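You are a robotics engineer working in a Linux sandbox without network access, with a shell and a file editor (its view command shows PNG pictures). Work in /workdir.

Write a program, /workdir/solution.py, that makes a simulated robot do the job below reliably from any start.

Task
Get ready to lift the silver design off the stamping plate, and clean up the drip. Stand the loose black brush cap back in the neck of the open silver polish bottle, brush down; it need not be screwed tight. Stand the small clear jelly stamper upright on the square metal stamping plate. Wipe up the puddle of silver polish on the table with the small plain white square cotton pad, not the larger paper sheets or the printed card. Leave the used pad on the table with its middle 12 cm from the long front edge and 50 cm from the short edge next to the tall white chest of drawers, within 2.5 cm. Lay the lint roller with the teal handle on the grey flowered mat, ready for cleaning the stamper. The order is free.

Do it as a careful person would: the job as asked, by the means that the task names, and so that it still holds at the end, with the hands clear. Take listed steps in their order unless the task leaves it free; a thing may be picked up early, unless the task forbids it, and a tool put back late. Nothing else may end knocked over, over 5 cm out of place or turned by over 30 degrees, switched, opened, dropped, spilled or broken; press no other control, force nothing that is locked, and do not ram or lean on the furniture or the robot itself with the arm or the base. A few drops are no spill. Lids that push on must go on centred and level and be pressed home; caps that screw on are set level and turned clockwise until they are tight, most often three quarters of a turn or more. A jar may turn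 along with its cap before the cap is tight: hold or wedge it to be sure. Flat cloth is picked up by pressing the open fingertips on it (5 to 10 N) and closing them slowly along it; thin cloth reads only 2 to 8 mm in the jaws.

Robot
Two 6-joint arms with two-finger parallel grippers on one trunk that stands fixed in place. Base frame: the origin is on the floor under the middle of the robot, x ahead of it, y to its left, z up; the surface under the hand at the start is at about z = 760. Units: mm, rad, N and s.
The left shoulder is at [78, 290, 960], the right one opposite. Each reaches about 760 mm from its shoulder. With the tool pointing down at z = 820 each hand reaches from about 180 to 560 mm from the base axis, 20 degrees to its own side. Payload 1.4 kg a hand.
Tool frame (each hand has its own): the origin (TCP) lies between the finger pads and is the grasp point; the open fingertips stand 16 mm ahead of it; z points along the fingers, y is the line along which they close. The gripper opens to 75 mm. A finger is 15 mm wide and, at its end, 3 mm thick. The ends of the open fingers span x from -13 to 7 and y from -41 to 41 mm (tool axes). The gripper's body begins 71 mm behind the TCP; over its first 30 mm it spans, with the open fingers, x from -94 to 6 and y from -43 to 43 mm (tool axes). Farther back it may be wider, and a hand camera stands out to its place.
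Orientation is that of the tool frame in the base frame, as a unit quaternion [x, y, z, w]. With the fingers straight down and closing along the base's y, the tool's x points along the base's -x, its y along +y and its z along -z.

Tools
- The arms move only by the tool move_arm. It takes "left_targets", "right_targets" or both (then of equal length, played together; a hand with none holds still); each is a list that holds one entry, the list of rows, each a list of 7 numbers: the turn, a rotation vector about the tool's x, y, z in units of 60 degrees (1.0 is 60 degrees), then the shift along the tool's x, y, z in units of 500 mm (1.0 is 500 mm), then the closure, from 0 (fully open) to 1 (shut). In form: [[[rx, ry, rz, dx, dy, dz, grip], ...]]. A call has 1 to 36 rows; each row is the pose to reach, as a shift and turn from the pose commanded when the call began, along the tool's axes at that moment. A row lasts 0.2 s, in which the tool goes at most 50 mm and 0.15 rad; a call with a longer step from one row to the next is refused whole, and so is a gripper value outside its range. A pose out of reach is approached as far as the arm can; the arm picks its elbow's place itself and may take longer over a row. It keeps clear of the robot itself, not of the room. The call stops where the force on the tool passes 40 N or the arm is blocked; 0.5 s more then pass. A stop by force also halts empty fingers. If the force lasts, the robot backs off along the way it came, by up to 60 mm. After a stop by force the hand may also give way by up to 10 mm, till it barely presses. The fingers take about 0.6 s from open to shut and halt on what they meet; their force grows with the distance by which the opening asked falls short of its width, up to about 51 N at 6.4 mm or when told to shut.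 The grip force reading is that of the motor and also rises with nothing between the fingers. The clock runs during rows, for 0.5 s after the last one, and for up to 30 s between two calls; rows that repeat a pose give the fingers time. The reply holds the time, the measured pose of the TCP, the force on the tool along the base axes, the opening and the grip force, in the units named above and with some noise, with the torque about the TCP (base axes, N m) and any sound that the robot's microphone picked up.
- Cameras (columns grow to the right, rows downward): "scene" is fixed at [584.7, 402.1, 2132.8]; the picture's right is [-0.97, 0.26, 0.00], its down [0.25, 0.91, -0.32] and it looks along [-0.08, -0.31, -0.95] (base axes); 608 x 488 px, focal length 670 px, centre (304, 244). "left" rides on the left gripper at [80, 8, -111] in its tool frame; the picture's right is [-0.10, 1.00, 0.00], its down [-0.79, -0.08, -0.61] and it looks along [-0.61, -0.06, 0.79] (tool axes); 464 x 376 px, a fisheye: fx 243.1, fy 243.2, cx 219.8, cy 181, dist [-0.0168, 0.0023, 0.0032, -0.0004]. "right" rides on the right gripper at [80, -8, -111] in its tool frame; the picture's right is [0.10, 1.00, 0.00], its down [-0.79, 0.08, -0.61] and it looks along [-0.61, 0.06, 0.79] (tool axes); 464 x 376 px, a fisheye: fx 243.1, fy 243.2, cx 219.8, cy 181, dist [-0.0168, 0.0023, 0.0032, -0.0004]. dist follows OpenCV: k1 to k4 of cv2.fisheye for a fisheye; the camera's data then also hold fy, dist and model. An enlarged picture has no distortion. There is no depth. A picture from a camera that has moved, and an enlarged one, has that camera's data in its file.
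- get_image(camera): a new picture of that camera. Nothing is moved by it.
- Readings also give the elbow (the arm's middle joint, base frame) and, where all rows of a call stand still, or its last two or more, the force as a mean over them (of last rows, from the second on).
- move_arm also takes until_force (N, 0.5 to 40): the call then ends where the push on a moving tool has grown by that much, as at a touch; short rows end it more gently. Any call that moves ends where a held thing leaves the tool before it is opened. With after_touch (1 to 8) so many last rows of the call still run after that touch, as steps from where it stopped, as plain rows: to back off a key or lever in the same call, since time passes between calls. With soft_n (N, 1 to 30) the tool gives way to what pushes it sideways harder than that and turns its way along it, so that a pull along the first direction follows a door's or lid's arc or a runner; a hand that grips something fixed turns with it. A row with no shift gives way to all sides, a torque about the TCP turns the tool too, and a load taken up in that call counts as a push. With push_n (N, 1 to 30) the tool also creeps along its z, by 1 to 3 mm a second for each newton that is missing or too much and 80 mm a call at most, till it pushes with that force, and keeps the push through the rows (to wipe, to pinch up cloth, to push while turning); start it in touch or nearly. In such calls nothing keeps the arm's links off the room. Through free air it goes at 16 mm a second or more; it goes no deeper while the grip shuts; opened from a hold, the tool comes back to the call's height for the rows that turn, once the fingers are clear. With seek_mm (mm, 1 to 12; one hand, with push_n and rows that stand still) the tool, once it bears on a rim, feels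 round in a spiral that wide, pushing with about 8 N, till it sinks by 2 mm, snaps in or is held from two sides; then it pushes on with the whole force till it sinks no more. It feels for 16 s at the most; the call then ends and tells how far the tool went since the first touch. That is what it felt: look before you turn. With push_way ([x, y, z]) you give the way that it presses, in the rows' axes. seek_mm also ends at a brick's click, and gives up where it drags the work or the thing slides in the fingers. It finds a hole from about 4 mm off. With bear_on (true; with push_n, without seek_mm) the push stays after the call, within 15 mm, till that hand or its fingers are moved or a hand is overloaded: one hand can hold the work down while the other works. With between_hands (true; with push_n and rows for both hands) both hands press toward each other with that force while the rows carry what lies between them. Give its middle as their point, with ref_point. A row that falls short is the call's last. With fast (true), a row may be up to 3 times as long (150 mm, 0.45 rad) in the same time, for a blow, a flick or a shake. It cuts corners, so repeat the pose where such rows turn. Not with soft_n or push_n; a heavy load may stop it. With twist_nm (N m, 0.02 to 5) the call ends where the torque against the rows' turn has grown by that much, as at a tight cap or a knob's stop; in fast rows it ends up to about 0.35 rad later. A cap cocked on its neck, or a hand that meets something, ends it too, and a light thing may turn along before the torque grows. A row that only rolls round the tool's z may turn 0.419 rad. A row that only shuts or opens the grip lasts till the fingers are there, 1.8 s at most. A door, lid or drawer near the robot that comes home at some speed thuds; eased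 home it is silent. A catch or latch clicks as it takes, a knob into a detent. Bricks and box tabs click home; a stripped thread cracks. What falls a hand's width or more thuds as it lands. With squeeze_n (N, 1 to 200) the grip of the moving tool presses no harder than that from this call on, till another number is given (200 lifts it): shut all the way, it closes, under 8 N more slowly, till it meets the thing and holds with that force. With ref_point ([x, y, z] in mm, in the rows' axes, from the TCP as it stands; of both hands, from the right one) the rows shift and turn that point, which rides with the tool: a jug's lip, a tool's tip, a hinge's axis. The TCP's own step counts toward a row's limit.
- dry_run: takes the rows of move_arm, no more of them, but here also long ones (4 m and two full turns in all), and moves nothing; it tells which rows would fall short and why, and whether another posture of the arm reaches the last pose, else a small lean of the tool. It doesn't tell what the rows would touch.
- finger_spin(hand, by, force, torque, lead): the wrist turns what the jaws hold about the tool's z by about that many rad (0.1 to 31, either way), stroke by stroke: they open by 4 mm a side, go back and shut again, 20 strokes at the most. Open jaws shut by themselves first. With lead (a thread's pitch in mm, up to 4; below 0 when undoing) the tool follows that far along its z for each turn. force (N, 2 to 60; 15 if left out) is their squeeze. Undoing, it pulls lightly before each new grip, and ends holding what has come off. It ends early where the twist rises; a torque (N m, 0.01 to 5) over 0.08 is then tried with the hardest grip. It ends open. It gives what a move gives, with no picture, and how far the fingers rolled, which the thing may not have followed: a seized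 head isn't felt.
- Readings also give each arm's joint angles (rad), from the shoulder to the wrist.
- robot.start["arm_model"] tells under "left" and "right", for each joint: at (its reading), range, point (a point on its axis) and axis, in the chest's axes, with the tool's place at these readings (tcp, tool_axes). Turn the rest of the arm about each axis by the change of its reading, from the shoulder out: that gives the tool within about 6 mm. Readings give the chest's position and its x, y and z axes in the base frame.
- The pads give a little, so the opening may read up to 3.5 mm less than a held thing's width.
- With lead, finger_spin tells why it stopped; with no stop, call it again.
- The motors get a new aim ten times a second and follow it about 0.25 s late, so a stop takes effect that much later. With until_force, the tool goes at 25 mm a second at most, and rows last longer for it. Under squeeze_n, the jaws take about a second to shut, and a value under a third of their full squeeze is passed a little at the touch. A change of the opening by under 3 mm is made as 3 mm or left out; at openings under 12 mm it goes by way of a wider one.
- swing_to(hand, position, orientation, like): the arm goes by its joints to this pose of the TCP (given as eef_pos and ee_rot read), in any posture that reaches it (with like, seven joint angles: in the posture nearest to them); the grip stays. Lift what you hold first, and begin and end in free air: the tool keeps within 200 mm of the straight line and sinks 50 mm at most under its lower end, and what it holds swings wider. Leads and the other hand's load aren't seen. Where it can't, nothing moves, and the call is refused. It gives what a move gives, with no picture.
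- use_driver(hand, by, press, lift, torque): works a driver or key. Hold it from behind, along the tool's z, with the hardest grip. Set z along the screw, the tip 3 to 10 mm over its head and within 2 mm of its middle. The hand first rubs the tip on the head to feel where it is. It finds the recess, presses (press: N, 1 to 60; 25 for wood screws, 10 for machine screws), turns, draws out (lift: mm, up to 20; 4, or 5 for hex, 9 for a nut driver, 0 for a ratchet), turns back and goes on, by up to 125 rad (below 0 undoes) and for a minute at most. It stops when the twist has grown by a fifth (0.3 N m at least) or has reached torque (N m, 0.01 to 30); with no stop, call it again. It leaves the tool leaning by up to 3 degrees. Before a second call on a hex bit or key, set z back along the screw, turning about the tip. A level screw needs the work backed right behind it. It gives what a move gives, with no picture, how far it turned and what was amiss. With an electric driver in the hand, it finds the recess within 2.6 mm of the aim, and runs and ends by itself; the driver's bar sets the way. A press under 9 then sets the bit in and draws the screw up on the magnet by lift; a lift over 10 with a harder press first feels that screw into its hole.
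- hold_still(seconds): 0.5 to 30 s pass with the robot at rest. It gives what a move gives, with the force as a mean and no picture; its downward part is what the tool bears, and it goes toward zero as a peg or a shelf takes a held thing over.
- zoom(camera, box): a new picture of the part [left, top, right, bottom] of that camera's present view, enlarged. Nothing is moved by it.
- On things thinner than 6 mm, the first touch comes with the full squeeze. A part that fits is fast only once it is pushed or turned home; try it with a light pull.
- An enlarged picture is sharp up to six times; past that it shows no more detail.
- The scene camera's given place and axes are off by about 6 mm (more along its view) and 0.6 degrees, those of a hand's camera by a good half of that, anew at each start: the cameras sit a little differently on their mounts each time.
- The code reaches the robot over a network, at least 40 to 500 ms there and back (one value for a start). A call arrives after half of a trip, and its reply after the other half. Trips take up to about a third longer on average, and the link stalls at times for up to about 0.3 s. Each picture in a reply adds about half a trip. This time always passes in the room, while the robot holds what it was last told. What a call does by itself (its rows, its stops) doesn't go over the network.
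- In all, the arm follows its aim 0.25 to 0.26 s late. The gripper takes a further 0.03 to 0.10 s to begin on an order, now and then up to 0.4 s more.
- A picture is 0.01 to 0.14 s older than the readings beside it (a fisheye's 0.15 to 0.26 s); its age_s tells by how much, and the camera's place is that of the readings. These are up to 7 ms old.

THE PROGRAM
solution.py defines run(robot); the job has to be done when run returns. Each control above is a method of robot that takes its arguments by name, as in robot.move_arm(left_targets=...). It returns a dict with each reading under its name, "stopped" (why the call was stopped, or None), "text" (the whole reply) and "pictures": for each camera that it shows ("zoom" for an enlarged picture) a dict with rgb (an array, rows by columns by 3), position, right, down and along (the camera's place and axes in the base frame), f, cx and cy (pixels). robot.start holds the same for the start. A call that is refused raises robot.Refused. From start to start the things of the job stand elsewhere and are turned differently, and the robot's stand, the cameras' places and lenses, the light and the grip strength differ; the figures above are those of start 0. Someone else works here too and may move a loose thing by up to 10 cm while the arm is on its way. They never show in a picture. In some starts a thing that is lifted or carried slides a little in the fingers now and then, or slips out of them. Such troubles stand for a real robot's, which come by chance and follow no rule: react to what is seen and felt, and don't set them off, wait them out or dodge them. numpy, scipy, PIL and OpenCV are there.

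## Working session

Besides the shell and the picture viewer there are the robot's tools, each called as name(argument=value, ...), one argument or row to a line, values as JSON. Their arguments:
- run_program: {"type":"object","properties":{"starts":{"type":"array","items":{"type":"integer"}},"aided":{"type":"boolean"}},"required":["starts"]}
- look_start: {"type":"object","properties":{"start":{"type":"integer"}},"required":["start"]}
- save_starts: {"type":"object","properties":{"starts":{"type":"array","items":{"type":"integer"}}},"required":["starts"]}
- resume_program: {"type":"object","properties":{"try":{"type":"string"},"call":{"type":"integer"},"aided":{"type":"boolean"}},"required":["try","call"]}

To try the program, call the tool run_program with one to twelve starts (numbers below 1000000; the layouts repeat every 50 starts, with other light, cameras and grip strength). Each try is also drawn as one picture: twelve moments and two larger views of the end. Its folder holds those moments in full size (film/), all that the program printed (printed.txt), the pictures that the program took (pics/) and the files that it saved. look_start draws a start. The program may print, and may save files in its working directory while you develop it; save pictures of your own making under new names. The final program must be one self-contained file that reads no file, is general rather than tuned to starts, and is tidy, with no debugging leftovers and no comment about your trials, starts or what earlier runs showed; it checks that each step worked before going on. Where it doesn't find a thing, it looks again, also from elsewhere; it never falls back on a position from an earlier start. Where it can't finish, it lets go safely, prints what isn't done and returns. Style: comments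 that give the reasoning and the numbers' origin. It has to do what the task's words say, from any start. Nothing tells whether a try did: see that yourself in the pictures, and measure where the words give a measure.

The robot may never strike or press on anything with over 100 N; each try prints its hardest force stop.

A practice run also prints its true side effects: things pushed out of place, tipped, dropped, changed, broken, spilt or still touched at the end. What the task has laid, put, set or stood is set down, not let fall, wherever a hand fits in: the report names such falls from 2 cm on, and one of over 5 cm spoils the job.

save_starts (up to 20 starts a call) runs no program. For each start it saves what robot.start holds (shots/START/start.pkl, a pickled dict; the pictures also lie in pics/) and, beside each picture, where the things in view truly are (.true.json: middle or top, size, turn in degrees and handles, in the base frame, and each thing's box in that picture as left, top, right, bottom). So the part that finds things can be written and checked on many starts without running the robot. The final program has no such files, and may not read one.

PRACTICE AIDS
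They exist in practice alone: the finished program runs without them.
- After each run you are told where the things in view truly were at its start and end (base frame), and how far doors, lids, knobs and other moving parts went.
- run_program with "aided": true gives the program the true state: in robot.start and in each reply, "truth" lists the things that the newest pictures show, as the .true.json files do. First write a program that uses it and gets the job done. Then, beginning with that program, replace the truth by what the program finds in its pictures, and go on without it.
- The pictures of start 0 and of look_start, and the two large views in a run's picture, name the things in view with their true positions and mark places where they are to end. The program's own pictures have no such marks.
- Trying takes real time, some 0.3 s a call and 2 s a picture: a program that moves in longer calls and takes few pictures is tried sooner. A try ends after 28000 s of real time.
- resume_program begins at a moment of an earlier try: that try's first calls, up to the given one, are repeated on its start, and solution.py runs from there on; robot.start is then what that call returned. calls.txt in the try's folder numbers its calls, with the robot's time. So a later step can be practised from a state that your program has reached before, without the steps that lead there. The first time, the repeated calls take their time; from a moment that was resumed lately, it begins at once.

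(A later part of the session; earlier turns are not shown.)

run_program(
  starts=[1,8,4],
  aided=true,
)

```text
start 1: the program ran to its end; ended at 750 s after 357 calls; force stops 0; side effects: none; picture: runs/037_start1/film.png
truly, at the start (base frame, mm): polish brush cap middle [591.0, 35.0, 770.0], turned 32.0 degrees; silver stamping polish middle [506.0, 38.0, 785.0], turned 76.0 degrees; jelly stamper middle [612.0, 233.0, 784.0], turned 47.0 degrees; penguin stamping plate middle [589.0, 62.0, 762.0], turned 126.0 degrees; cotton pad middle [350.0, -100.0, 761.0], its own corners [[319.0, -77.0, 761.0], [327.0, -131.0, 761.0], [381.0, -123.0, 761.0], [373.0, -69.0, 761.0]], 100% lying open; table front strip top [305.0, 50.0, 760.0], turned -90.0 degrees; lint roller middle [381.0, 378.0, 783.0], turned -129.0 degrees; flowered work mat middle [598.0, 50.0, 761.0], turned -90.0 degrees; practice nail on the grey stand middle [483.0, 165.0, 778.0], turned -78.0 degrees; sticky roll middle [349.0, 338.0, 783.0], turned to -0.0 degrees (shut 0.0, open 360.0); practice nail on the white stand middle [490.0, 220.0, 778.0], turned -95.0 degrees; polish brush cap middle [505.0, -205.0, 798.0], turned -115.0 degrees; blue stamping polish middle [505.0, -205.0, 783.0], turned -115.0 degrees; practice nail on the pink stand middle [500.0, 305.0, 777.0], turned -86.0 degrees; practice nail on the black stand middle [550.0, 225.0, 778.0], turned -104.0 degrees; polish brush cap middle [515.0, -265.0, 798.0], turned -101.0 degrees
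truly, at the end (base frame, mm): polish brush cap middle [591.0, 35.0, 770.0], turned 32.0 degrees; silver stamping polish middle [506.0, 38.0, 785.0], turned 76.0 degrees; jelly stamper middle [612.0, 233.0, 784.0], turned 47.0 degrees; penguin stamping plate middle [589.0, 62.0, 762.0], turned 126.0 degrees; cotton pad middle [350.0, -100.0, 761.0], its own corners [[319.0, -77.0, 761.0], [327.0, -131.0, 761.0], [381.0, -123.0, 761.0], [373.0, -69.0, 761.0]], 100% lying open; table front strip top [305.0, 50.0, 760.0], turned -90.0 degrees; lint roller middle [381.0, 378.0, 783.0], turned -129.0 degrees; flowered work mat middle [598.0, 50.0, 761.0], turned -90.0 degrees; sticky roll middle [349.0, 338.0, 783.0], turned to -0.0 degrees (shut 0.0, open 360.0)
truly, parts that move: sticky roll turns from 0 (shut) to 360 (open) degrees: -0 at the start, -0 to -0 on the way, -0 at the end; jelly stamper head slides from 0 (shut) to 4 (open) mm: -0 at the start, -0 to -0 on the way, -0 at the end; dispenser lid turns from 0 (shut) to 125 (open) degrees: 0 at the start, 0 to 0 on the way, 0 at the end

start 8: the program ran to its end; ended at 548 s after 365 calls; force stops 0; side effects: none; picture: runs/037_start8/film.png
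truly, at the start (base frame, mm): polish brush cap middle [541.0, -15.0, 770.0], turned 32.0 degrees; silver stamping polish middle [482.0, 77.0, 785.0], turned -80.0 degrees; jelly stamper middle [651.0, 59.0, 784.0], turned 85.0 degrees; penguin stamping plate middle [539.0, 12.0, 762.0], turned 126.0 degrees; cotton pad middle [300.0, -150.0, 761.0], its own corners [[269.0, -127.0, 761.0], [277.0, -181.0, 761.0], [331.0, -173.0, 761.0], [323.0, -119.0, 761.0]], 100% lying open; table front strip top [255.0, 0.0, 760.0], turned -90.0 degrees; lint roller middle [268.0, 289.0, 783.0], turned 38.0 degrees; flowered work mat middle [548.0, 0.0, 761.0], turned -90.0 degrees; practice nail on the grey stand middle [433.0, 115.0, 778.0], turned -78.0 degrees; practice nail on the white stand middle [440.0, 170.0, 778.0], turned -95.0 degrees; polish brush cap middle [455.0, -255.0, 798.0], turned -115.0 degrees; sticky roll middle [308.0, 321.0, 783.0], turned to -0.0 degrees (shut 0.0, open 360.0); blue stamping polish middle [455.0, -255.0, 783.0], turned -115.0 degrees; practice nail on the pink stand middle [450.0, 255.0, 777.0], turned -86.0 degrees; practice nail on the black stand middle [500.0, 175.0, 778.0], turned -104.0 degrees; polish brush cap middle [465.0, -315.0, 798.0], turned -101.0 degrees
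truly, at the end (base frame, mm): polish brush cap middle [541.0, -15.0, 770.0], turned 32.0 degrees; silver stamping polish middle [482.0, 77.0, 785.0], turned -80.0 degrees; jelly stamper middle [651.0, 59.0, 784.0], turned 85.0 degrees; penguin stamping plate middle [539.0, 12.0, 762.0], turned 126.0 degrees; cotton pad middle [300.0, -150.0, 761.0], its own corners [[269.0, -127.0, 761.0], [277.0, -181.0, 761.0], [331.0, -173.0, 761.0], [323.0, -119.0, 761.0]], 100% lying open; table front strip top [255.0, 0.0, 760.0], turned -90.0 degrees; lint roller middle [268.0, 289.0, 783.0], turned 38.0 degrees; flowered work mat middle [548.0, 0.0, 761.0], turned -90.0 degrees; sticky roll middle [308.0, 321.0, 783.0], turned to -0.0 degrees (shut 0.0, open 360.0); polish brush cap middle [470.0, -380.0, 798.0], turned -59.0 degrees; polish brush cap middle [465.0, -315.0, 798.0], turned -101.0 degrees; gel polish bottle middle [470.0, -380.0, 783.0], turned -59.0 degrees; clean-up brush middle [465.0, 423.0, 764.0], turned 3.0 degrees; white stamping polish middle [465.0, -315.0, 783.0], turned -101.0 degrees; polish brush cap middle [455.0, -255.0, 798.0], turned -115.0 degrees; dotting tool middle [462.0, 381.0, 764.0], turned -4.0 degrees
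truly, parts that move: sticky roll turns from 0 (shut) to 360 (open) degrees: -0 at the start, -0 to -0 on the way, -0 at the end; dispenser lid turns from 0 (shut) to 125 (open) degrees: 0 at the start, 0 to 0 on the way, 0 at the end; jelly stamper head slides from 0 (shut) to 4 (open) mm: -0 at the start, -0 to -0 on the way, -0 at the end

start 4: the program ran to its end; ended at 564 s after 327 calls; force stops 0; side effects: none; picture: runs/037_start4/film.png
truly, at the start (base frame, mm): polish brush cap middle [591.0, -15.0, 770.0], turned 32.0 degrees; silver stamping polish middle [530.0, -147.0, 785.0], turned -17.0 degrees; jelly stamper middle [720.0, 177.0, 784.0], turned 75.0 degrees; penguin stamping plate middle [589.0, 12.0, 762.0], turned 126.0 degrees; cotton pad middle [350.0, -150.0, 761.0], its own corners [[319.0, -127.0, 761.0], [327.0, -181.0, 761.0], [381.0, -173.0, 761.0], [373.0, -119.0, 761.0]], 100% lying open; table front strip top [305.0, 0.0, 760.0], turned -90.0 degrees; lint roller middle [358.0, 186.0, 783.0], turned 73.0 degrees; flowered work mat middle [598.0, 0.0, 761.0], turned -90.0 degrees; sticky roll middle [373.0, 236.0, 783.0], turned to -0.0 degrees (shut 0.0, open 360.0); practice nail on the grey stand middle [483.0, 115.0, 778.0], turned -78.0 degrees; practice nail on the white stand middle [490.0, 170.0, 778.0], turned -95.0 degrees; polish brush cap middle [505.0, -255.0, 798.0], turned -115.0 degrees; blue stamping polish middle [505.0, -255.0, 783.0], turned -115.0 degrees; practice nail on the pink stand middle [500.0, 255.0, 777.0], turned -86.0 degrees; polish brush cap middle [515.0, -315.0, 798.0], turned -101.0 degrees; practice nail on the black stand middle [550.0, 175.0, 778.0], turned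 -104.0 degrees
truly, at the end (base frame, mm): polish brush cap middle [591.0, -15.0, 770.0], turned 32.0 degrees; silver stamping polish middle [530.0, -147.0, 785.0], turned -17.0 degrees; jelly stamper middle [720.0, 177.0, 784.0], turned 75.0 degrees; penguin stamping plate middle [589.0, 12.0, 762.0], turned 126.0 degrees; cotton pad middle [350.0, -150.0, 761.0], its own corners [[319.0, -127.0, 761.0], [327.0, -181.0, 761.0], [381.0, -173.0, 761.0], [373.0, -119.0, 761.0]], 100% lying open; table front strip top [305.0, 0.0, 760.0], turned -90.0 degrees; lint roller middle [358.0, 186.0, 783.0], turned 73.0 degrees; flowered work mat middle [598.0, 0.0, 761.0], turned -90.0 degrees; sticky roll middle [373.0, 236.0, 783.0], turned to -0.0 degrees (shut 0.0, open 360.0)
truly, parts that move: sticky roll turns from 0 (shut) to 360 (open) degrees: -0 at the start, -0 to -0 on the way, -0 at the end; jelly stamper head slides from 0 (shut) to 4 (open) mm: -0 at the start, -0 to -0 on the way, -0 at the end; dispenser lid turns from 0 (shut) to 125 (open) degrees: 0 at the start, 0 to 0 on the way, 0 at the end
```

```bash
cd /workdir; for s in 1 8 4; do python t30.py 037_start$s; done
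```

```text
right [0, 0, 0] [  0.3]
right [1.5, -1, 0] [  4.0   2.4   3.3   2.5   1.1   1.5   0.9   3.1   0.4]
right [0, 0, -6] [  1.3   0.8   0.9   1.6   1.4   1.1   1.2   0.3]
right [0, 0, -5] [  1.4   1.1   0.5   0.5   4.8   1.1   0.9   3.4   2.2]
right [-1, -1, 0] [  1.7   1.3   2.6   1.7   1.2   1.5   1.1   1.6   1.0]
right [0, 0, 8] [  1.3   2.0   3.7   1.1   1.4   3.1   1.1   1.6   1.6]
right [0, 0, -15] [  1.5   2.0   1.1   1.1   0.7   2.2   3.0   5.5   2.1]
left [0, 0, 0] [  1.9   2.5   1.5   2.4   2.1   2.2   1.4   1.6   1.1]
left [1.5, -1, 0] [  1.2   1.0   2.2   1.1   0.7   0.6   1.7   1.3   1.3]
left [0, 0, -6] [  2.2   1.5   1.5   1.4   2.3   1.0   0.8   1.0   1.5]
left [0, 0, -5] [  1.5   0.8   1.0   1.8   1.5   1.6   0.6   0.1]
left [-1, -1, 0] [  0.9   0.9   2.0   1.3   0.6   1.1   0.4]
left [0, 0, 8] [  2.3   1.3   1.8   1.5   2.3   0.8   1.8   0.8   2.3]
left [0, 0, -15] [  5.0   2.0   0.6   0.8   0.9   1.0   0.6   0.7   0.9]
median [  1.9   1.8   1.8   1.4   1.4   1.5   1.2   1.3   1.1] 
90% [  4.9   3.4   3.7   2.5   2.9   3.2   3.0   2.9   2.4] 
max [  7.1   6.7   9.3   4.8   7.7   7.5   3.7   5.5   4.8] 
best so far 90% [  4.9   2.4   2.0   1.8   1.4   1.4   1.2   1.1   1.1]
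right [0, 0, 0] [  4.0   4.2   1.0   1.9   1.9   3.7   3.3   1.3   0.5]
right [1.5, -1, 0] [  3.6   4.0   1.6   1.7   1.8   1.7   1.6   4.2   0.9]
right [0, 0, -6] [  3.8   3.9   3.6   2.3   1.3   4.3   2.3   1.6   1.1]
right [0, 0, -5] [  1.9   0.8   2.0   1.3   0.5   1.2   1.4   2.4   2.2]
right [-1, -1, 0] [  0.9   2.7   2.4   1.2   0.6   2.1   1.4   2.5   0.8]
right [0, 0, 8] [  2.7   1.9   0.3]
right [0, 0, -15] [  2.6   3.3   3.3   2.8   3.5   2.2   1.0   0.3]
left [0, 0, 0] [  0.3]
left [1.5, -1, 0] [  2.2   1.6   1.5   1.8   2.2   1.1   2.0   2.8   1.5]
left [0, 0, -6] [  2.6   1.8   1.7   1.0   0.4]
left [0, 0, -5] [  0.7   0.9   1.1   0.3]
left [-1, -1, 0] [  1.1   1.6   2.4   1.4   1.7   1.6   1.5   0.8   2.5]
left [0, 0, 8] [  2.1   1.2   1.2   1.9   2.0   1.2   1.4   1.6   1.5]
left [0, 0, -15] [  1.2   0.5   1.3   1.7   1.2   2.4   1.4   1.1   1.7]
median [  1.9   1.9   1.6   1.5   1.2   1.3   1.4   1.3   1.0] 
90% [  3.2   4.0   2.8   2.3   2.7   3.3   3.3   2.5   2.4] 
max [  5.3   6.4   3.6   4.5   4.2   4.3   4.9   4.2   5.9] 
best so far 90% [  3.2   2.7   1.8   1.6   1.6   1.3   1.2   1.2   1.1]
right [0, 0, 0] [  0.5   1.5   4.9   2.4   1.6   2.1   1.6   1.7   1.6]
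right [1.5, -1, 0] [  2.2   2.4   1.4   0.6   0.9   4.9   3.0   0.3]
right [0, 0, -6] [  0.8   3.8   2.0   1.4   1.7   1.5   1.0   2.3   3.3]
right [0, 0, -5] [  3.6   2.2   0.2]
right [-1, -1, 0] [  0.9   1.2   1.4   2.4   2.8   2.8   2.3   1.6   2.9]
right [0, 0, 8] [  1.3   1.6   1.3   1.2   0.6   0.7   2.1   3.3   0.5]
right [0, 0, -15] [  1.0   0.7   0.8   1.3   1.0   1.7   1.1   2.1   0.7]
left [0, 0, 0] [  3.6   3.3   0.9   0.8   1.6   1.0   1.0   1.4   2.0]
left [1.5, -1, 0] [  5.4   2.4   2.5   1.9   2.8   1.0   0.2]
left [0, 0, -6] [  2.9   0.8   1.1   1.5   1.3   1.4   1.0   0.7   2.0]
left [0, 0, -5] [  1.8   1.5   1.7   2.6   1.2   1.4   1.2   3.9   2.2]
left [-1, -1, 0] [  1.6   2.2   3.8   3.7   0.5   0.2]
left [0, 0, 8] [  2.5   0.4]
left [0, 0, -15] [  4.1   3.9   3.3   3.2   1.3   1.4   1.4   0.4]
median [  2.1   1.8   1.5   1.5   1.1   1.1   0.9   0.7   0.5] 
90% [  3.6   3.8   3.7   3.2   2.8   2.8   2.1   3.3   2.2] 
max [  8.0   4.7   4.9   3.7   3.1   5.4   3.0   8.2   3.7] 
best so far 90% [  3.6   2.4   2.0   2.0   1.4   1.3   1.2   0.9   0.9]
```

```bash
cd /workdir; python - <<'E'
import pickle,numpy as np
np.set_printoptions(precision=1,suppress=True,linewidth=220,formatter={'float':lambda x:f'{x:4.0f}'})
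O=pickle.load(open('/workdir/runs/037_start1/settle.pkl','rb'))
for side,t,d,E,q in O[1:7]:
    print(side,d)
    for e in E: print('  ',np.array2string(e[:3],formatter={'float':lambda x:f'{x:4.1f}'}),'err',e[6:12],'lag',e[12:18],'aim',e[12:18]-e[6:12],'band',e[18:])
E
```

```text
right [1.5, -1, 0]
   [-3.0  0.3 -2.6] err [  -2    5  -19    7   -0   -2] lag [  -4   15  -23   11    4    3] aim [  -1   10   -4    3    4    5] band [  -2    2  -20    9    1    1]
   [ 1.6 -0.3  1.7] err [   2   -1    9   -4   -0    1] lag [  -2   11  -14    7    3   -0] aim [  -4   13  -23   11    4   -1] band [  -2    2  -15    7    1    2]
   [ 2.1 -0.2  2.5] err [   2   -1   12   -5   -0    1] lag [   1  -10    1    0    3    5] aim [  -0   -9  -12    5    3    4] band [   0   -1   -2    2    1    3]
   [-1.6 -0.2 -1.9] err [  -0    5  -16    9   -0    1] lag [   1   -7  -15    9    3    7] aim [   2  -12    1    0    3    6] band [  -0    1  -10    7    1    5]
   [-1.0 -0.1 -0.4] err [  -0    1   -3   -2   -0   -2] lag [   1   12  -17    7    3    5] aim [   1   12  -14    9    3    7] band [  -0    2  -12    6    1    4]
   [ 1.4  0.6  0.0] err [  -0   -2    4    2   -0   -2] lag [   0   10  -11    6    2   -0] aim [   1   12  -15    4    3    1] band [  -0    2  -10    7    1    2]
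   [ 0.5 -0.6  0.5] err [   2   -1    4   -4   -0   -2] lag [   2  -10   -2    5    2   -3] aim [   0   -9   -6    9    2   -1] band [   0    1   -5    5    1   -1]
   [-1.5 -0.8 -2.6] err [   2   -1   -9    3    2    3] lag [   3  -11  -10    7    4    0] aim [   2  -10   -1    3    2   -3] band [   2   -2   -9    7    1    1]
   [-0.0  0.2  0.4] err [  -0    1    0    0   -0    3] lag [   3  -12  -12    9    4    7] aim [   3  -12  -13    9    4    4] band [   2   -2   -9    7    1    5]
right [0, 0, -6]
   [-1.2  0.5  0.1] err [  -2    2   -2   -2   -2   -2] lag [   1   11   -7    3    2    5] aim [   3    9   -6    5    4    7] band [   2   -1  -10    6    1    4]
   [ 0.6  0.1  0.5] err [   2    1    0    2    4   -2] lag [   2   10  -13    5    2   -1] aim [   0   10  -14    4   -2    1] band [   2   -0  -10    7    3    1]
   [ 0.5  0.3  0.8] err [  -0    1    2   -0   -0   -1] lag [   4   11  -11    8    6   -2] aim [   4   10  -13    9    6   -1] band [   2    0  -10    6    3    1]
   [-1.5 -0.2 -0.6] err [  -0   -1    0   -5   -0    3] lag [   3   10   -6    3    5    1] aim [   4   11   -6    8    6   -2] band [   2    0  -10    5    3    1]
   [-1.4 -0.2  0.3] err [  -0    1    0   -5   -0    3] lag [   3   -9   -6   -2    5    7] aim [   3  -10   -6    3    5    4] band [   2    1  -10   -1    3    5]
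   [ 0.8  0.4 -0.6] err [  -0    2   -5    9   -0   -1] lag [   2   -8  -11    6    5    6] aim [   3   -9   -6   -3    5    7] band [   2    1  -10    4    3    4]
   [ 1.2  0.2  0.1] err [  -0    1    0    5   -2   -1] lag [   2   12  -13   10    3    5] aim [   2   11  -13    6    5    6] band [   2    1  -10    6    3    4]
   [-0.0  0.2 -0.2] err [  -0   -3    5   -4   -0   -1] lag [   1    9   -8    3   -1    5] aim [   2   12  -13    8   -0    5] band [   2    1  -10    4    3    4]
right [0, 0, -5]
   [ 0.5  0.3  1.2] err [  -0   -1    6   -4   -0   -1] lag [   1    8   -0   -2   -1    4] aim [   1    9   -6    2   -1    5] band [   2    1   -7    2    2    4]
   [ 0.7  0.4  0.7] err [  -0   -1    4   -1   -0   -1] lag [   0    7    1   -2   -1    3] aim [   1    8   -3   -0   -1    4] band [   2    1   -5    1    2    4]
   [ 0.4  0.3 -0.0] err [  -0   -1    1    1   -0   -1] lag [  -0    7   -0   -0   -1    2] aim [   0    7   -1   -1   -1    3] band [   1    1   -4    1    2    4]
   [ 0.4  0.3 -0.0] err [  -0   -1    1    1   -0   -1] lag [  -1    6    0    1   -2    1] aim [  -0    7   -1   -0   -1    2] band [   1    1   -3    1    1    4]
   [-2.6 -0.5 -3.9] err [  -0   -1  -15    6   -0   -1] lag [  -1    6  -14    7   -2    0] aim [  -1    6    1    1   -2    1] band [   0    1  -10    5    1    3]
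   [ 0.4 -0.7  0.8] err [   2   -1    4   -4   -0   -1] lag [   0    5  -10    2   -2   -0] aim [  -1    6  -14    7   -2    0] band [   0    1   -8    2    1    2]
   [ 0.5  0.3  0.7] err [  -0   -1    4   -2   -0   -1] lag [   1    5   -0   -2   -2   -1] aim [   2    5   -5    0   -2   -0] band [   0    1   -3    1    1    1]
   [-1.6 -0.2 -3.0] err [  -0   -1  -11    6   -0   -1] lag [   1    4  -11    5   -2   -2] aim [   1    5    0   -1   -2   -1] band [   0    1   -9    4    1    0]
   [-1.4 -0.2 -1.7] err [  -0   -1   -6    1   -0   -1] lag [   0    4  -18    7   -3   -3] aim [   1    4  -12    6   -2   -2] band [   0    1  -12    5    0   -0]
right [-1, -1, 0]
   [ 0.4  0.8 -1.5] err [  -0   -6    4   -1    4   -2] lag [  -1  -16   -4    2    1   -5] aim [  -1   -9   -8    3   -3   -3] band [   0   -7   -7    4    0   -3]
   [-0.1 -0.1  1.3] err [  -0    6   -5    3   -0    5] lag [  -1  -12   -8    6    3   -1] aim [  -1  -17   -3    2    3   -6] band [   0   -4   -9    4    0   -1]
   [ 1.2  0.1  2.3] err [   1    3    4   -1    2    3] lag [  -0    9   -8    6    5    4] aim [  -1    6  -13    6    3    2] band [   0   -3   -7    4    2    0]
   [-1.5 -0.4 -0.8] err [  -0    3   -8    1   -0    2] lag [  -0   10  -11    7    5    5] aim [  -0    8   -3    6    5    3] band [   0    1  -11    5    2    1]
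   [-0.9 -0.7 -0.4] err [   1    1   -3   -2   -0    2] lag [   1   12  -17    6    4    5] aim [  -0   12  -14    7    5    4] band [   0    2  -12    5    2    3]
   [ 0.8  0.2 -1.2] err [  -0   -6    6   -2   -0   -0] lag [   1    6   -9    1    4    5] aim [   1   12  -16    3    4    6] band [   0    2   -9    3    2    3]
   [ 0.9  0.2 -0.5] err [  -0   -2    2    1   -0   -3] lag [   1  -11   -3    2    4    2] aim [   1   -9   -5    1    4    5] band [   0    0   -8    3    2    3]
   [-1.4 -0.4 -0.7] err [  -0    6  -13    5   -0   -3] lag [   1   -5  -17   11    4   -3] aim [   1  -10   -4    5    4    1] band [   0    3  -14    9    2   -1]
   [-0.9 -0.3  0.5] err [  -0    3   -3   -2   -0    2] lag [   0   16  -20   10    4   -2] aim [   1   14  -17   11    4   -3] band [   0    4  -15    8    2    0]
right [0, 0, 8]
   [ 0.1 -0.0  1.3] err [  -0   -2    8   -8   -0    2] lag [   0   -8  -10    2    3    4] aim [   0   -6  -19   10    4    3] band [   0    1  -11    4    2    2]
   [ 1.0  0.2  1.7] err [  -0   -2   10   -6   -0    2] lag [   0  -12    3   -4    3    6] aim [   0  -10   -7    2    3    5] band [   0   -3    0    1    2    4]
   [-3.1  1.0 -1.8] err [  -4    3  -13    2   -0   -2] lag [  -4  -10   -9    1    3    4] aim [   0  -13    4   -1    3    7] band [  -2   -1   -6    2    2    3]
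   [-0.6 -0.7 -0.6] err [   1    0   -3   -1   -0   -2] lag [  -3    9  -12    3    3   -2] aim [  -4    9  -10    4    3    0] band [  -2   -1   -7    2    2    0]
   [ 1.4 -0.1  0.4] err [   1    0    1    4   -0    2] lag [  -2   10  -10    4    2   -1] aim [  -3    9  -11   -0    3   -2] band [  -2   -1   -7    4    2    1]
   [-2.3 -1.1 -1.7] err [   1   -2   -4   -6   -0    2] lag [  -1    8   -7   -0    2    5] aim [  -2   10   -3    6    2    4] band [  -2   -1   -9    1    2    3]
   [ 1.0 -0.2  0.3] err [   1    1   -1    4   -0   -0] lag [   0  -10  -13    3    2    5] aim [  -1  -11  -12   -1    2    6] band [  -1   -0   -9    3    2    3]
   [-0.3 -1.5 -0.1] err [   3    0   -1   -3   -0   -0] lag [   3   10  -13    2    2    5] aim [   0   10  -13    5    2    5] band [   2   -0  -10    1    2    3]
   [ 0.9  1.2  0.7] err [  -2   -2    6   -1   -0   -0] lag [   1    8   -7   -2    2    4] aim [   3   10  -13   -1    2    5] band [   1   -0  -10    1    2    3]
right [0, 0, -15]
   [ 1.3  0.3  0.5] err [  -0    2   -2    7   -0   -0] lag [  -1   12   -8    6    1    4] aim [  -1   10   -6   -1    2    4] band [   1    1  -11    4    2    3]
   [ 1.2 -1.1  1.0] err [   3    2    0    2   -0   -0] lag [   2   14  -14    8    1    4] aim [  -1   11  -14    6    1    4] band [   1    5  -11    5    2    3]
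   [-0.4 -0.6 -0.8] err [   1   -4    3   -5   -0   -0] lag [   3   11  -11    2    1    3] aim [   2   15  -14    7    1    4] band [   1    3  -11    3    2    3]
   [-0.2  0.5 -1.0] err [  -2   -4    3   -2   -2   -0] lag [   1  -11   -4   -1   -1    3] aim [   3   -8   -7    1    1    3] band [   1   -3   -7    2    2    3]
   [ 0.4  0.3 -0.5] err [   1   -2    0    2    4   -0] lag [   1  -15   -3    2    2    2] aim [  -0  -13   -3   -0   -1    3] band [   2   -3   -7    3    4    3]
   [-2.1  0.7 -0.3] err [  -2    5  -11    3    2   -0] lag [  -1   -9  -14    8    8    2] aim [   1  -14   -3    5    7    2] band [   0   -1  -11    6    4    3]
   [-2.2 -1.1 -1.7] err [   1    3  -13    3   -0   -0] lag [  -0   13  -27   11    7    2] aim [  -1   10  -14    8    7    2] band [   1    1  -24   10    4    3]
   [ 4.4  0.7  3.1] err [   1   -5   21   -4   -0   -0] lag [   1    7   -7    8    7    1] aim [  -0   11  -28   12    7    2] band [   1   -1  -14    8    4    3]
   [ 1.2 -0.0  1.7] err [  -0    5   -2    5   -2   -0] lag [   1   -7  -12   11    5    1] aim [   1  -12  -10    6    7    1] band [   1    1  -15   10    4    3]
```

```bash
cd /workdir; cat > exp8.py <<'E'
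import os,devrun,dev,pickle;from devrun import M,log,ST
globals().update({k:v for k,v in M.__dict__.items() if not k.startswith('__') and k not in('run','print')})
def run(robot):
    np.set_printoptions(precision=1,suppress=True,linewidth=250,formatter={'float':lambda x:f'{x:4.0f}'})
    robot=ST['r']=dev.Rec(robot);a=Arm(robot,'right');p=np.array([500,0,890.]);R=leaning(.9,.5);assert np.isfinite(stretch(a,p,R))
    a.swing([a.solve(p,R)[0]]);q0=a.joints();p0,R0=a.aim;E=np.eye(6)
    for j,st,n in ((2,.002,20),(2,.005,10),(1,.002,22),(3,.002,10),(0,.001,12),(4,.002,10)):
        for sg,rng in ((1,range(1,n+1)),(-1,range(n-1,-1,-1))):
            Q=[]
            for k in rng: a.play([a.forward(q0+E[j]*st*k)]);Q.append((a.joints()-q0)*1e3)
            Q=np.array(Q);log(f'j{j} aim',np.array(rng)*st*1e3);log('   got',Q[:,j],' others ptp',np.ptp(Q,axis=0))
    np.set_printoptions(formatter={'float':lambda x:f'{x:5.1f}'})
    for v in (1,2.5,5):
        out=[]
        for d in (0,2,4,6,8,10,12,15,18,22,26,30):
            a.play([(p0+45*UP,R0)]*2+[(p0+(45-k*2.5)*UP,R0) for k in range(1,11)]);h0=a.reading()[0];robot.hold_still(seconds=2)
            n=max(1,round(d/v));a.play([(p0+(20-d*(k+1)/n)*UP,R0) for k in range(n)]);out.append(np.r_[d,h0-p0,a.reading()[0]-p0+d*UP]);a.play([(p0+15*UP,R0)])
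        log('speed',v,'\n',np.array(out).T)
E
printf "import sys; sys.path.insert(0,'/workdir')\nfrom exp8 import run\n" > solution.py
```

```text
(no output)
```

run_program(
  starts=[1],
  aided=true,
)

```text
start 1: the program ran to its end; ended at 443 s after 313 calls; force stops 0; side effects: none; picture: runs/038_start1/film.png
truly, at the start (base frame, mm): polish brush cap middle [591.0, 35.0, 770.0], turned 32.0 degrees; silver stamping polish middle [506.0, 38.0, 785.0], turned 76.0 degrees; jelly stamper middle [612.0, 233.0, 784.0], turned 47.0 degrees; penguin stamping plate middle [589.0, 62.0, 762.0], turned 126.0 degrees; cotton pad middle [350.0, -100.0, 761.0], its own corners [[319.0, -77.0, 761.0], [327.0, -131.0, 761.0], [381.0, -123.0, 761.0], [373.0, -69.0, 761.0]], 100% lying open; table front strip top [305.0, 50.0, 760.0], turned -90.0 degrees; lint roller middle [381.0, 378.0, 783.0], turned -129.0 degrees; flowered work mat middle [598.0, 50.0, 761.0], turned -90.0 degrees; practice nail on the grey stand middle [483.0, 165.0, 778.0], turned -78.0 degrees; sticky roll middle [349.0, 338.0, 783.0], turned to -0.0 degrees (shut 0.0, open 360.0); practice nail on the white stand middle [490.0, 220.0, 778.0], turned -95.0 degrees; polish brush cap middle [505.0, -205.0, 798.0], turned -115.0 degrees; blue stamping polish middle [505.0, -205.0, 783.0], turned -115.0 degrees; practice nail on the pink stand middle [500.0, 305.0, 777.0], turned -86.0 degrees; practice nail on the black stand middle [550.0, 225.0, 778.0], turned -104.0 degrees; polish brush cap middle [515.0, -265.0, 798.0], turned -101.0 degrees
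truly, at the end (base frame, mm): polish brush cap middle [591.0, 35.0, 770.0], turned 32.0 degrees; silver stamping polish middle [506.0, 38.0, 785.0], turned 76.0 degrees; jelly stamper middle [612.0, 233.0, 784.0], turned 47.0 degrees; penguin stamping plate middle [589.0, 62.0, 762.0], turned 126.0 degrees; cotton pad middle [350.0, -100.0, 761.0], its own corners [[319.0, -77.0, 761.0], [327.0, -131.0, 761.0], [381.0, -123.0, 761.0], [373.0, -69.0, 761.0]], 100% lying open; table front strip top [305.0, 50.0, 760.0], turned -90.0 degrees; lint roller middle [381.0, 378.0, 783.0], turned -129.0 degrees; flowered work mat middle [598.0, 50.0, 761.0], turned -90.0 degrees; scraper card middle [599.0, -39.0, 762.0], turned -93.0 degrees; paper towel middle [652.0, -54.0, 762.0], its own corners [[590.0, -10.0, 762.0], [631.0, -128.0, 762.0], [715.0, -98.0, 762.0], [674.0, 19.0, 762.0]], 100% lying open; practice nail on the grey stand middle [483.0, 165.0, 778.0], turned -78.0 degrees; polish brush cap middle [505.0, -205.0, 798.0], turned -115.0 degrees; polish brush cap middle [575.0, -210.0, 798.0], turned -87.0 degrees; blue stamping polish middle [505.0, -205.0, 783.0], turned -115.0 degrees; black stamping polish middle [575.0, -210.0, 783.0], turned -87.0 degrees; practice nail on the white stand middle [490.0, 220.0, 778.0], turned -95.0 degrees
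truly, parts that move: sticky roll turns from 0 (shut) to 360 (open) degrees: -0 at the start, -0 to -0 on the way, -0 at the end
```

```bash
cd /workdir; cat runs/038_start1/log.txt
```

```text
[21] j2 aim [   2    4    6    8   10   12   14   16   18   20   22   24   26   28   30   32   34   36   38   40]
[21]    got [   0    0    5   16   16   19   19   16   16   16   16   23   23   23   24   24   30   37   37   44]  others ptp [   3    2   44   13    0    2]
[41] j2 aim [  38   36   34   32   30   28   26   24   22   20   18   16   14   12   10    8    6    4    2    0]
[41]    got [  44   35   30   28   28   28   28   28   19   19    7    9    9    7   16   16   16   14    2   -5]  others ptp [   2    0   49   16    2    0]
[51] j2 aim [   5   10   15   20   25   30   35   40   45   50]
[51]    got [   2    7   11   12   16   24   26   30   37   42]  others ptp [   2    1   40    6    2    2]
[61] j2 aim [  45   40   35   30   25   20   15   10    5    0]
[61]    got [  42   45   37   31   26   24   19   17   14    0]  others ptp [   4    1   45   11    0    2]
[83] j1 aim [   2    4    6    8   10   12   14   16   18   20   22   24   26   28   30   32   34   36   38   40   42   44]
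[83]    got [   2    2    2    2    2    2    3    3    5    5   19   21   21   21   21   21   21   28   28   30   30   33]  others ptp [   4   31   15   14    4    2]
[105] j1 aim [  42   40   38   36   34   32   30   28   26   24   22   20   18   16   14   12   10    8    6    4    2    0]
[105]    got [  33   33   33   33   33   33   33   35   33   33   33   33   33   33   30   30   30   30   30   23   21   21]  others ptp [   2   14   10   12    2    2]
[115] j3 aim [   2    4    6    8   10   12   14   16   18   20]
[115]    got [  -5    2    2    2    2    5    7    9    9    9]  others ptp [   4    7    4   14    2    0]
[125] j3 aim [  18   16   14   12   10    8    6    4    2    0]
[125]    got [   9    9    9    9    9    9    9    7    7    5]  others ptp [   2    2    5    4    2    2]
[137] j0 aim [   1    2    3    4    5    6    7    8    9   10   11   12]
[137]    got [  -2    0    0    0    0    2    2    2    3    3    5    5]  others ptp [   7    2    1    9    4    4]
[149] j0 aim [  11   10    9    8    7    6    5    4    3    2    1    0]
[149]    got [   5    5    3    3    3    2    2    3    2    0    0    0]  others ptp [   5    0    2    0    2    0]
[159] j4 aim [   2    4    6    8   10   12   14   16   18   20]
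[159]    got [  -6   -2    0    0    5    5    5    5    5   10]  others ptp [   2    2    0    0   16    3]
[169] j4 aim [  18   16   14   12   10    8    6    4    2    0]
[169]    got [  10   10    8    8    8    8    8    1    1    1]  others ptp [   2    2    0    2    9    0]
[217] speed 1 
 [[  0.0   2.0   4.0   6.0   8.0  10.0  12.0  15.0  18.0  22.0  26.0  30.0]
 [ -0.1   0.6   0.5   0.5  -0.2   0.5   0.2   0.1   0.1   0.6   0.5   0.9]
 [ -0.3  -0.2  -0.4   0.7  -0.7  -0.6  -0.0   0.6   1.0  -0.2  -0.2  -0.3]
 [ 15.5  17.1  16.3  18.0  15.4  17.6  17.6  18.7  18.6  19.2  18.6  19.9]
 [ -0.2   0.9  -0.9   0.4   0.3  -0.1  -0.2   1.1   1.6   1.2   0.4   0.7]
 [ -0.3   0.2  -0.2  -0.0   0.1  -0.7  -0.3   0.1   0.3  -0.0  -0.2   1.0]
 [ 15.5  18.4  15.1  18.2  16.9  15.8  17.4  20.2  21.0  21.4  20.4  23.0]]
[265] speed 2.5 
 [[  0.0   2.0   4.0   6.0   8.0  10.0  12.0  15.0  18.0  22.0  26.0  30.0]
 [  0.6   0.4   0.6   0.3   0.2   0.6   1.1   0.3   0.4   0.8   0.8   0.6]
 [ -0.1  -1.0   0.5   0.7  -0.7  -0.1  -0.0   0.6   0.4  -0.1  -0.0   0.1]
 [ 18.9  19.0  19.9  21.4  18.8  20.0  19.9  19.8  20.2  20.7  20.2  20.4]
 [  0.1   0.7   1.4   0.8   0.3   1.0   0.3   0.1   0.4   0.5   0.6   0.6]
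 [ -0.2  -0.3   1.3  -0.8  -0.4   0.3   0.1   0.2  -0.0   0.2   0.1   0.9]
 [ 18.1  19.1  21.7  19.6  18.0  20.6  20.1  19.4  21.4  21.1  22.0  24.2]]
[313] speed 5 
 [[  0.0   2.0   4.0   6.0   8.0  10.0  12.0  15.0  18.0  22.0  26.0  30.0]
 [ -0.4   1.5   0.7   0.4   0.5   1.6   1.0   0.9   0.3   0.1   0.1   0.1]
 [  0.8  -0.2   0.2   0.4   0.1   0.2   0.3   0.3   0.9   0.6  -0.3   0.6]
 [ 20.3  21.7  20.8  21.9  21.4  21.9  21.0  21.1  20.9  20.4  20.2  19.5]
 [ -0.0   0.5   0.3   1.1   1.2  -0.0   1.3   1.3   0.4   0.5   1.7   2.1]
 [  0.7  -0.2  -0.0  -0.0   0.7  -0.2   0.8   0.3   0.4   0.4   1.0   1.0]
 [ 20.2  20.3  20.3  21.8  23.1  20.0  22.8  22.5  21.7  21.7  24.6  25.7]]
```

```bash
cd /workdir; cat > t33.py <<'E'
from data import *
np.set_printoptions(precision=1,suppress=True,linewidth=200,formatter={'float':lambda x:f'{x:5.0f}'})
class R: pass
run,side,n0,n1=sys.argv[1],sys.argv[2],int(sys.argv[3]),int(sys.argv[4])
C=dev.calls(run);r=R();r.start=dev.reply(run,0,C);a=Arm(r,side);X=[]
def jac(q):
    p,Rr=a.forward(q);P,Q=a.forward(q+1e-5*np.eye(6));return np.hstack([(P-p)/1000,rotvec(Q@Rr.T)])/1e-5
for n,(k,kw,rep) in enumerate(C[:n1]):
    if k!='move_arm' or side+'_targets' not in kw: continue
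    T=np.array(kw[side+'_targets'][0]);p0,R0=a.aim
    P=p0+T[:,3:6]@R0.T*500;Rs=R0@spin(T[:,:3]*np.pi/3);a.aim=(P[-1],Rs[-1]);a.reply=rep
    Q=a.inverse(P,Rs)[0]
    wig=len(T)>=6 and np.abs(Q[-1]-Q[-2]+0.014*.2*np.array([1,1,-1,1.5,1.5,1.5])).max()<1e-3
    if wig or rep['stopped']: a.anchor();q0=a.joints()
    tau=-jac(a.joints())@np.r_[rep[side+'_contact_force'],rep[side+'_torque']]
    if n>=n0: print(n,'q',(a.joints()-q0)*1e3,'lag',a.lag()*1e3,'tau',tau*100);X.append(np.r_[a.lag()*1e3,tau*100])
X=np.array(X);print([np.round(np.corrcoef(X[:,j],X[:,6+j])[0,1],2) for j in range(6)],[np.round(np.polyfit(X[:,j],X[:,6+j],1),1).tolist() for j in range(6)])
E
python t33.py 038_start1 right 2 106 | cut -c1-170
```

```text
2 q [    0     0     0     0     0     2] lag [    0    -0     2    -0     0    -2] tau [   12   -26   -76   -67    -1    -7]
3 q [    0     0     0    -4     0     2] lag [   -0    -0     4     4    -0    -2] tau [   -0    93   126    81     3     0]
4 q [    0     0     5    -5     0     2] lag [    0    -0     1     5     0    -2] tau [   38    75    96    60   -10     1]
5 q [    2     2    16   -11     0     2] lag [   -2    -2    -8    11     0    -2] tau [   -6    33   -18   -33     4     3]
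6 q [    2     0    16   -11     0     2] lag [   -2    -0    -6    11     0    -2] tau [   -8    83   106    67     5    -1]
7 q [    3     2    19   -11     0     2] lag [   -3    -2    -7    11     0    -2] tau [   23     6  -106  -112    -7     2]
8 q [    2     0    19   -11     0     2] lag [   -2    -0    -5    11     0    -2] tau [   61     6    32    29   -20     8]
9 q [    2     2    16     0     0     2] lag [   -2    -2     0    -0     0    -2] tau [   -8   -85  -163  -124     7   -11]
10 q [    2     2    16     0     0     2] lag [   -2    -2     2    -0     0    -2] tau [  -26   -77  -170  -137     8   -11]
11 q [    0     0    16     0     0     0] lag [   -0    -0     4     0    -0     0] tau [   10    69   191   160    -3    11]
12 q [    2     2    16    -2     0     2] lag [   -2    -2     6     2     0    -2] tau [   37    91    96    50    -8     2]
13 q [    2     2    23    -2     0     2] lag [   -2    -2     1     2     0    -2] tau [    1  -165  -314  -238     1   -15]
14 q [    2     2    23    -2     0     2] lag [   -2    -2     3     2     0    -2] tau [   -1    58    54    24     3    -0]
15 q [    2     2    23    -2     0     2] lag [   -2    -2     5     2     0    -2] tau [  -35   -25   -17    -7    14    -8]
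16 q [    0     2    24     2     0     2] lag [    0    -2     6    -2     0    -2] tau [  -36  -124  -292  -235    14   -20]
17 q [    2     2    24     2     0     2] lag [   -2    -2     8    -2     0    -2] tau [   58   -17    10    17   -19     9]
18 q [    2     2    30    -2     0     2] lag [   -2    -2     4     2     0    -2] tau [   -5    93   157   113     7     4]
19 q [    2     2    37    -5     0     2] lag [   -2    -2    -1     5     0    -2] tau [   15    79   127    88    -2     2]
20 q [    2     2    37    -5     0     2] lag [   -2    -2     1     5     0    -2] tau [   -2    59    55    25     1    -2]
21 q [    3     2    44    -7     0     2] lag [   -3    -2    -4     7     0    -2] tau [   14   -67  -120   -88    -3     2]
22 q [    2     2    44    -7    -2     2] lag [   -2    -2    -6     7     2    -2] tau [   23   -18   -35   -27    -7    -0]
23 q [    2     2    35    -2     0     2] lag [   -2    -2     1     2     0    -2] tau [   33  -124  -266  -211   -11    -8]
24 q [    0     2    30     2    -2     2] lag [    0    -2     4    -2     2    -2] tau [  -12  -176  -351  -269     4   -15]
25 q [    2     2    28     2    -2     2] lag [   -2    -2     4    -2     2    -2] tau [   -2   -97  -138   -92     0    -6]
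26 q [    2     2    28     2    -2     2] lag [   -2    -2     2    -2     2    -2] tau [   -4   -76  -139  -104    -3    -2]
27 q [    2     2    28     2    -2     2] lag [   -2    -2     0    -2     2    -2] tau [  -37   -81  -143  -105    11    -8]
28 q [    0     2    28    -4    -2     2] lag [    0    -2    -2     4     2    -2] tau [   14     3   -18   -20    -5    -1]
29 q [    2     2    28    -4    -2     2] lag [   -2    -2    -4     4     2    -2] tau [   24   -33   -51   -35    -6    -2]
30 q [    0     2    19     0    -2     2] lag [    0    -2     3    -0     2    -2] tau [   32  -130  -292  -235   -10   -12]
31 q [    0     2    19     0    -2     2] lag [    0    -2     1    -0     2    -2] tau [  -13   -82  -163  -126     1   -10]
32 q [    2     2     7     5     0     2] lag [   -2    -2    11    -5     0    -2] tau [  -50  -110  -214  -164    15   -12]
33 q [    2     2     9     3     0     2] lag [   -2    -2     7    -3     0    -2] tau [   25    70    84    49    -5     4]
34 q [    2     2     9     3     0     2] lag [   -2    -2     5    -3     0    -2] tau [   -8    22     6    -6    -1    -3]
35 q [    2     2     7     3     0     2] lag [   -2    -2     5    -3     0    -2] tau [  -52  -107  -166  -117    13    -9]
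36 q [    0     2    16   -11    -2     2] lag [    0    -2    -6    11     2    -2] tau [   18   115   258   207    -9    14]
37 q [    0     2    16   -11    -2     2] lag [    0    -2    -8    11     2    -2] tau [    0     8    30    27    -1     1]
38 q [    0     2    16   -11    -2     2] lag [    0    -2   -10    11     2    -2] tau [   -2    -5    -4    -2    -1    -0]
39 q [    0     2    14   -11    -2     2] lag [    0    -2   -10    11     2    -2] tau [  -26  -101  -141   -93     6    -9]
40 q [    0     2     2    -2    -2     2] lag [    0    -2     0     2     2    -2] tau [   -3   -20  -100   -93     3    -6]
41 q [    2     2    -5     2     0     2] lag [   -2    -2     5    -2     0    -2] tau [   17    51   145   124    -2     7]
42 q [    0     2     2    -4     0     2] lag [    0    -2     3     4     0    -2] tau [    9    44    85    63    -4     1]
43 q [    2     2     7    -2     0     2] lag [   -2    -2     3     2     0    -2] tau [   12    17    40    31    -2     2]
44 q [    2     2    11    -4     0     2] lag [   -2    -2     4     4    -0    -2] tau [  -18   108   139    87     7     2]
45 q [    2     2    12     0     0     2] lag [   -2    -2     8    -0     0    -2] tau [   43   -46   -98   -80   -11    -2]
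46 q [    0     2    16     2     0     2] lag [    0    -2     9    -2     0    -2] tau [   19    17    51    44    -5     3]
47 q [    0     2    24    -4     0     2] lag [    0    -2     6     4     0    -2] tau [  -12    58   106    79     6     4]
48 q [    2     2    26     0     0     2] lag [   -2    -2     9    -0    -0    -2] tau [   10    35   101    85    -5     9]
49 q [    2     2    30     0     0     2] lag [   -2    -2    10    -0    -0    -2] tau [   44    35    55    38   -15    11]
50 q [    0     3    37     2     0     2] lag [    0    -3     8    -2    -0    -2] tau [   25  -116  -247  -193    -7    -9]
51 q [    0     3    42     0    -2     0] lag [    0    -3     8    -0     2    -0] tau [   21   -66  -156  -125    -7    -3]
52 q [    0     2    42     0    -2     2] lag [    0    -2     3    -0     2    -2] tau [   19    11    -5   -11    -6    -1]
53 q [    0     3    45    -7    -2     0] lag [    0    -3    -5     7     2    -0] tau [  -21    10   -23   -29     3    -4]
54 q [    0     2    37     0    -2     0] lag [    0    -2    -2    -0     2    -0] tau [  -14   -84  -147  -108     3    -9]
55 q [    0     2    31     2    -2     2] lag [    0    -2    -1    -2     2    -2] tau [  -45  -148  -295  -226    12   -19]
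56 q [   -2     2    26     2    -2     2] lag [    2    -2    -1    -2     2    -2] tau [   -4   -81  -151  -115     3   -10]
57 q [   -2     2    24     0    -2     0] lag [    2    -2    -4    -0     2    -0] tau [  -20   -55   -67   -43     3    -3]
58 q [   -2     2    19    -9    -2     0] lag [    2    -2    -4     9     2    -0] tau [  -26    78   172   136     5     0]
59 q [    2     2    17    -5    -2     2] lag [   -2    -2    -7     5     2    -2] tau [   -2  -163  -327  -253     2   -13]
60 q [   -2     2    14    -4    -2     0] lag [    2    -2    -9     4     2    -0] tau [  -46  -120  -185  -128    11    -9]
61 q [    0     2     0     2    -2     0] lag [    0    -2     0    -2     2    -0] tau [   -6  -118  -162  -110     1    -7]
62 q [    0     2     0     0    -2     0] lag [    0    -0     0    -0     2    -0] tau [  -16  -104  -147  -100     1    -5]
63 q [    0     2     0     0    -2     0] lag [    0     2     0     0     2     0] tau [  -20    80    85    46     5     0]
64 q [    0     2     0     0    -2     0] lag [    0     4     0    -0     2    -0] tau [    4    -1    36    37    -1    -1]
65 q [    0     2     2    -2    -2     0] lag [    0     6    -2     2     2    -0] tau [   74    99   103    56   -25     4]
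66 q [    0     2     5    -7    -2     0] lag [    0     8    -5     7     2    -0] tau [  -21   155   134    54     8    -1]
67 q [    0     2     5    -4     0     2] lag [    0    10    -5     4     0    -2] tau [  -16   -21  -122  -117     6   -10]
68 q [   -2     3     5    -4    -2     0] lag [    2    11    -5     4     2    -0] tau [  -17    13   -69   -83     8    -9]
69 q [    0     3     5    -4     0     2] lag [   -0    13    -5     4    -0    -2] tau [  -68  -127  -298  -246    24   -16]
70 q [    0     5     5    -4     0     2] lag [    0    13    -5     4     0    -2] tau [   18   -26  -114  -108    -4    -4]
71 q [    0     5     5    -4     0     2] lag [    0    15    -5     4     0    -2] tau [  -35    47     3   -24    14    -6]
72 q [    0    19   -10     7    -4     2] lag [    0     3    10    -7     4    -2] tau [   20    29    54    40    -9     4]
73 q [    0    21   -10     7    -4     0] lag [    0     3    10    -7     4    -0] tau [  -29    18   -59   -74     8    -6]
74 q [   -2    21   -10     5    -4     0] lag [    2     5    10    -5     4    -0] tau [  -44   -32  -108   -97    12   -11]
75 q [   -2    21    -9     3    -4     0] lag [    2     7     9    -3     4    -0] tau [  -31    13     1    -8     8    -5]
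76 q [    2    21     0     0    -2     2] lag [   -2     9     0     0     2    -2] tau [  -22   -32  -154  -144    11   -10]
77 q [   -2    21     0    -2    -4     0] lag [    2    11     0     2     4    -0] tau [  -32   107    74    21    10    -5]
78 q [   -2    21     2    -4    -4     0] lag [    2    13    -2     4     4    -0] tau [    6   109    88    32     4    -2]
79 q [    0    28    -2     2    -4     0] lag [    0     8     2    -2     4    -0] tau [   -3   -28  -117  -108     1    -6]
80 q [    0    28    -2     2    -4     0] lag [    0    10     2    -2     4    -0] tau [   30    -8   -60   -60    -5    -4]
81 q [   -2    30    -2     2    -4     0] lag [    2    10     2    -2     4    -0] tau [  -26   -21  -108  -105    10    -8]
82 q [   -2    30    -2     2    -4     0] lag [    2    12     2    -2     4    -0] tau [  -17    24   -33   -49    10    -9]
83 q [    0    33    -2     2    -4     2] lag [    0    11     2    -2     4    -2] tau [    4    41    31     7     6     1]
84 q [   -2    33    -2     2    -4     0] lag [    2     9     2    -2     4    -0] tau [  -56     5   -62   -68    19    -5]
85 q [   -2    33    -2     2    -4     0] lag [    2     7     2    -2     4    -0] tau [    2   -10   -99  -102     0   -10]
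86 q [   -2    33    -2     2    -4     0] lag [    2     5     2    -2     4    -0] tau [   23   -73  -177  -148    -5    -6]
87 q [   -2    33    -7     2    -4     0] lag [    2     3     7    -2     4    -0] tau [  -63   -57   -61   -35    18   -11]
88 q [   -2    33    -7     2    -4     0] lag [    2     1     7    -2     4    -0] tau [  -31    40    25     5    11    -3]
89 q [   -2    33    -7     2    -4     0] lag [    2    -1     7    -2     4    -0] tau [  -42   -68  -125   -96    13   -12]
90 q [   -2    33    -9     2    -4     0] lag [    2    -3     9    -2     4    -0] tau [   64    34    31    14   -17     1]
91 q [   -2    35    -9     3    -4     0] lag [    2    -7     9    -3     4    -0] tau [  -21  -132  -211  -150     6   -14]
92 q [   -2    33    -9     3    -4     0] lag [    2    -7     9    -3     4    -0] tau [   30  -120  -171  -116   -12    -4]
93 q [   -2    33    -9    -2    -4     2] lag [    2    -9     9     2     4    -2] tau [   17    92   165   125    -6     9]
94 q [   -2    33    -9     0    -4     0] lag [    2   -11     9     0     4    -0] tau [   27    30   140   131   -12     5]
95 q [   -2    33    -9     0    -4     0] lag [    2   -13     9     0     4    -0] tau [   -3   -70   -40    -3     1    -1]
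96 q [   -2    33    -9     3    -4     0] lag [    2   -15     9    -3     4    -0] tau [  -37  -132  -107   -41     8    -6]
97 q [   -2    33    -9     3    -4     0] lag [    2   -17     9    -3     4    -0] tau [  -11  -116   -88   -30    -1    -5]
98 q [   -2    30     0    -7    -4     0] lag [    2   -16     0     7     4    -0] tau [  -23    64   181   156     3     5]
99 q [   -2    30     0    -5    -4     0] lag [    2   -18     0     5     4    -0] tau [  -20  -115   -35    28     3    -5]
100 q [   -2    30     0    -5    -4     0] lag [    2   -20     0     5     4    -0] tau [   14   -32    28    49    -9     5]
101 q [   -2    30    -5     2    -4     0] lag [    2   -22     5    -2     4    -0] tau [  -24   -82   -78   -37     3    -1]
102 q [   -2    30   -10     5    -4     0] lag [    2   -24    10    -5     4    -0] tau [  -11   -76   -64   -26     0    -1]
103 q [   -4    23    -2    -5    -4     0] lag [    4   -19     2     5     4    -0] tau [   51    75   288   262   -24    14]
104 q [   -2    21    -2    -5    -2     0] lag [    2   -19     2     5     2    -0] tau [  -13    29   145   136     3     8]
105 q [   -2    21    -2    -5    -2     0] lag [    2   -21     2     5     2    -0] tau [   64     0    98   103   -26    13]
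[np.float64(-0.18), np.float64(0.2), np.float64(0.03), np.float64(0.32), np.float64(0.06), np.float64(0.01)] [[-3.1, -1.9], [2.0, -13.6], [0.9, -40.4], [7.9, -43.4], [0.4
```

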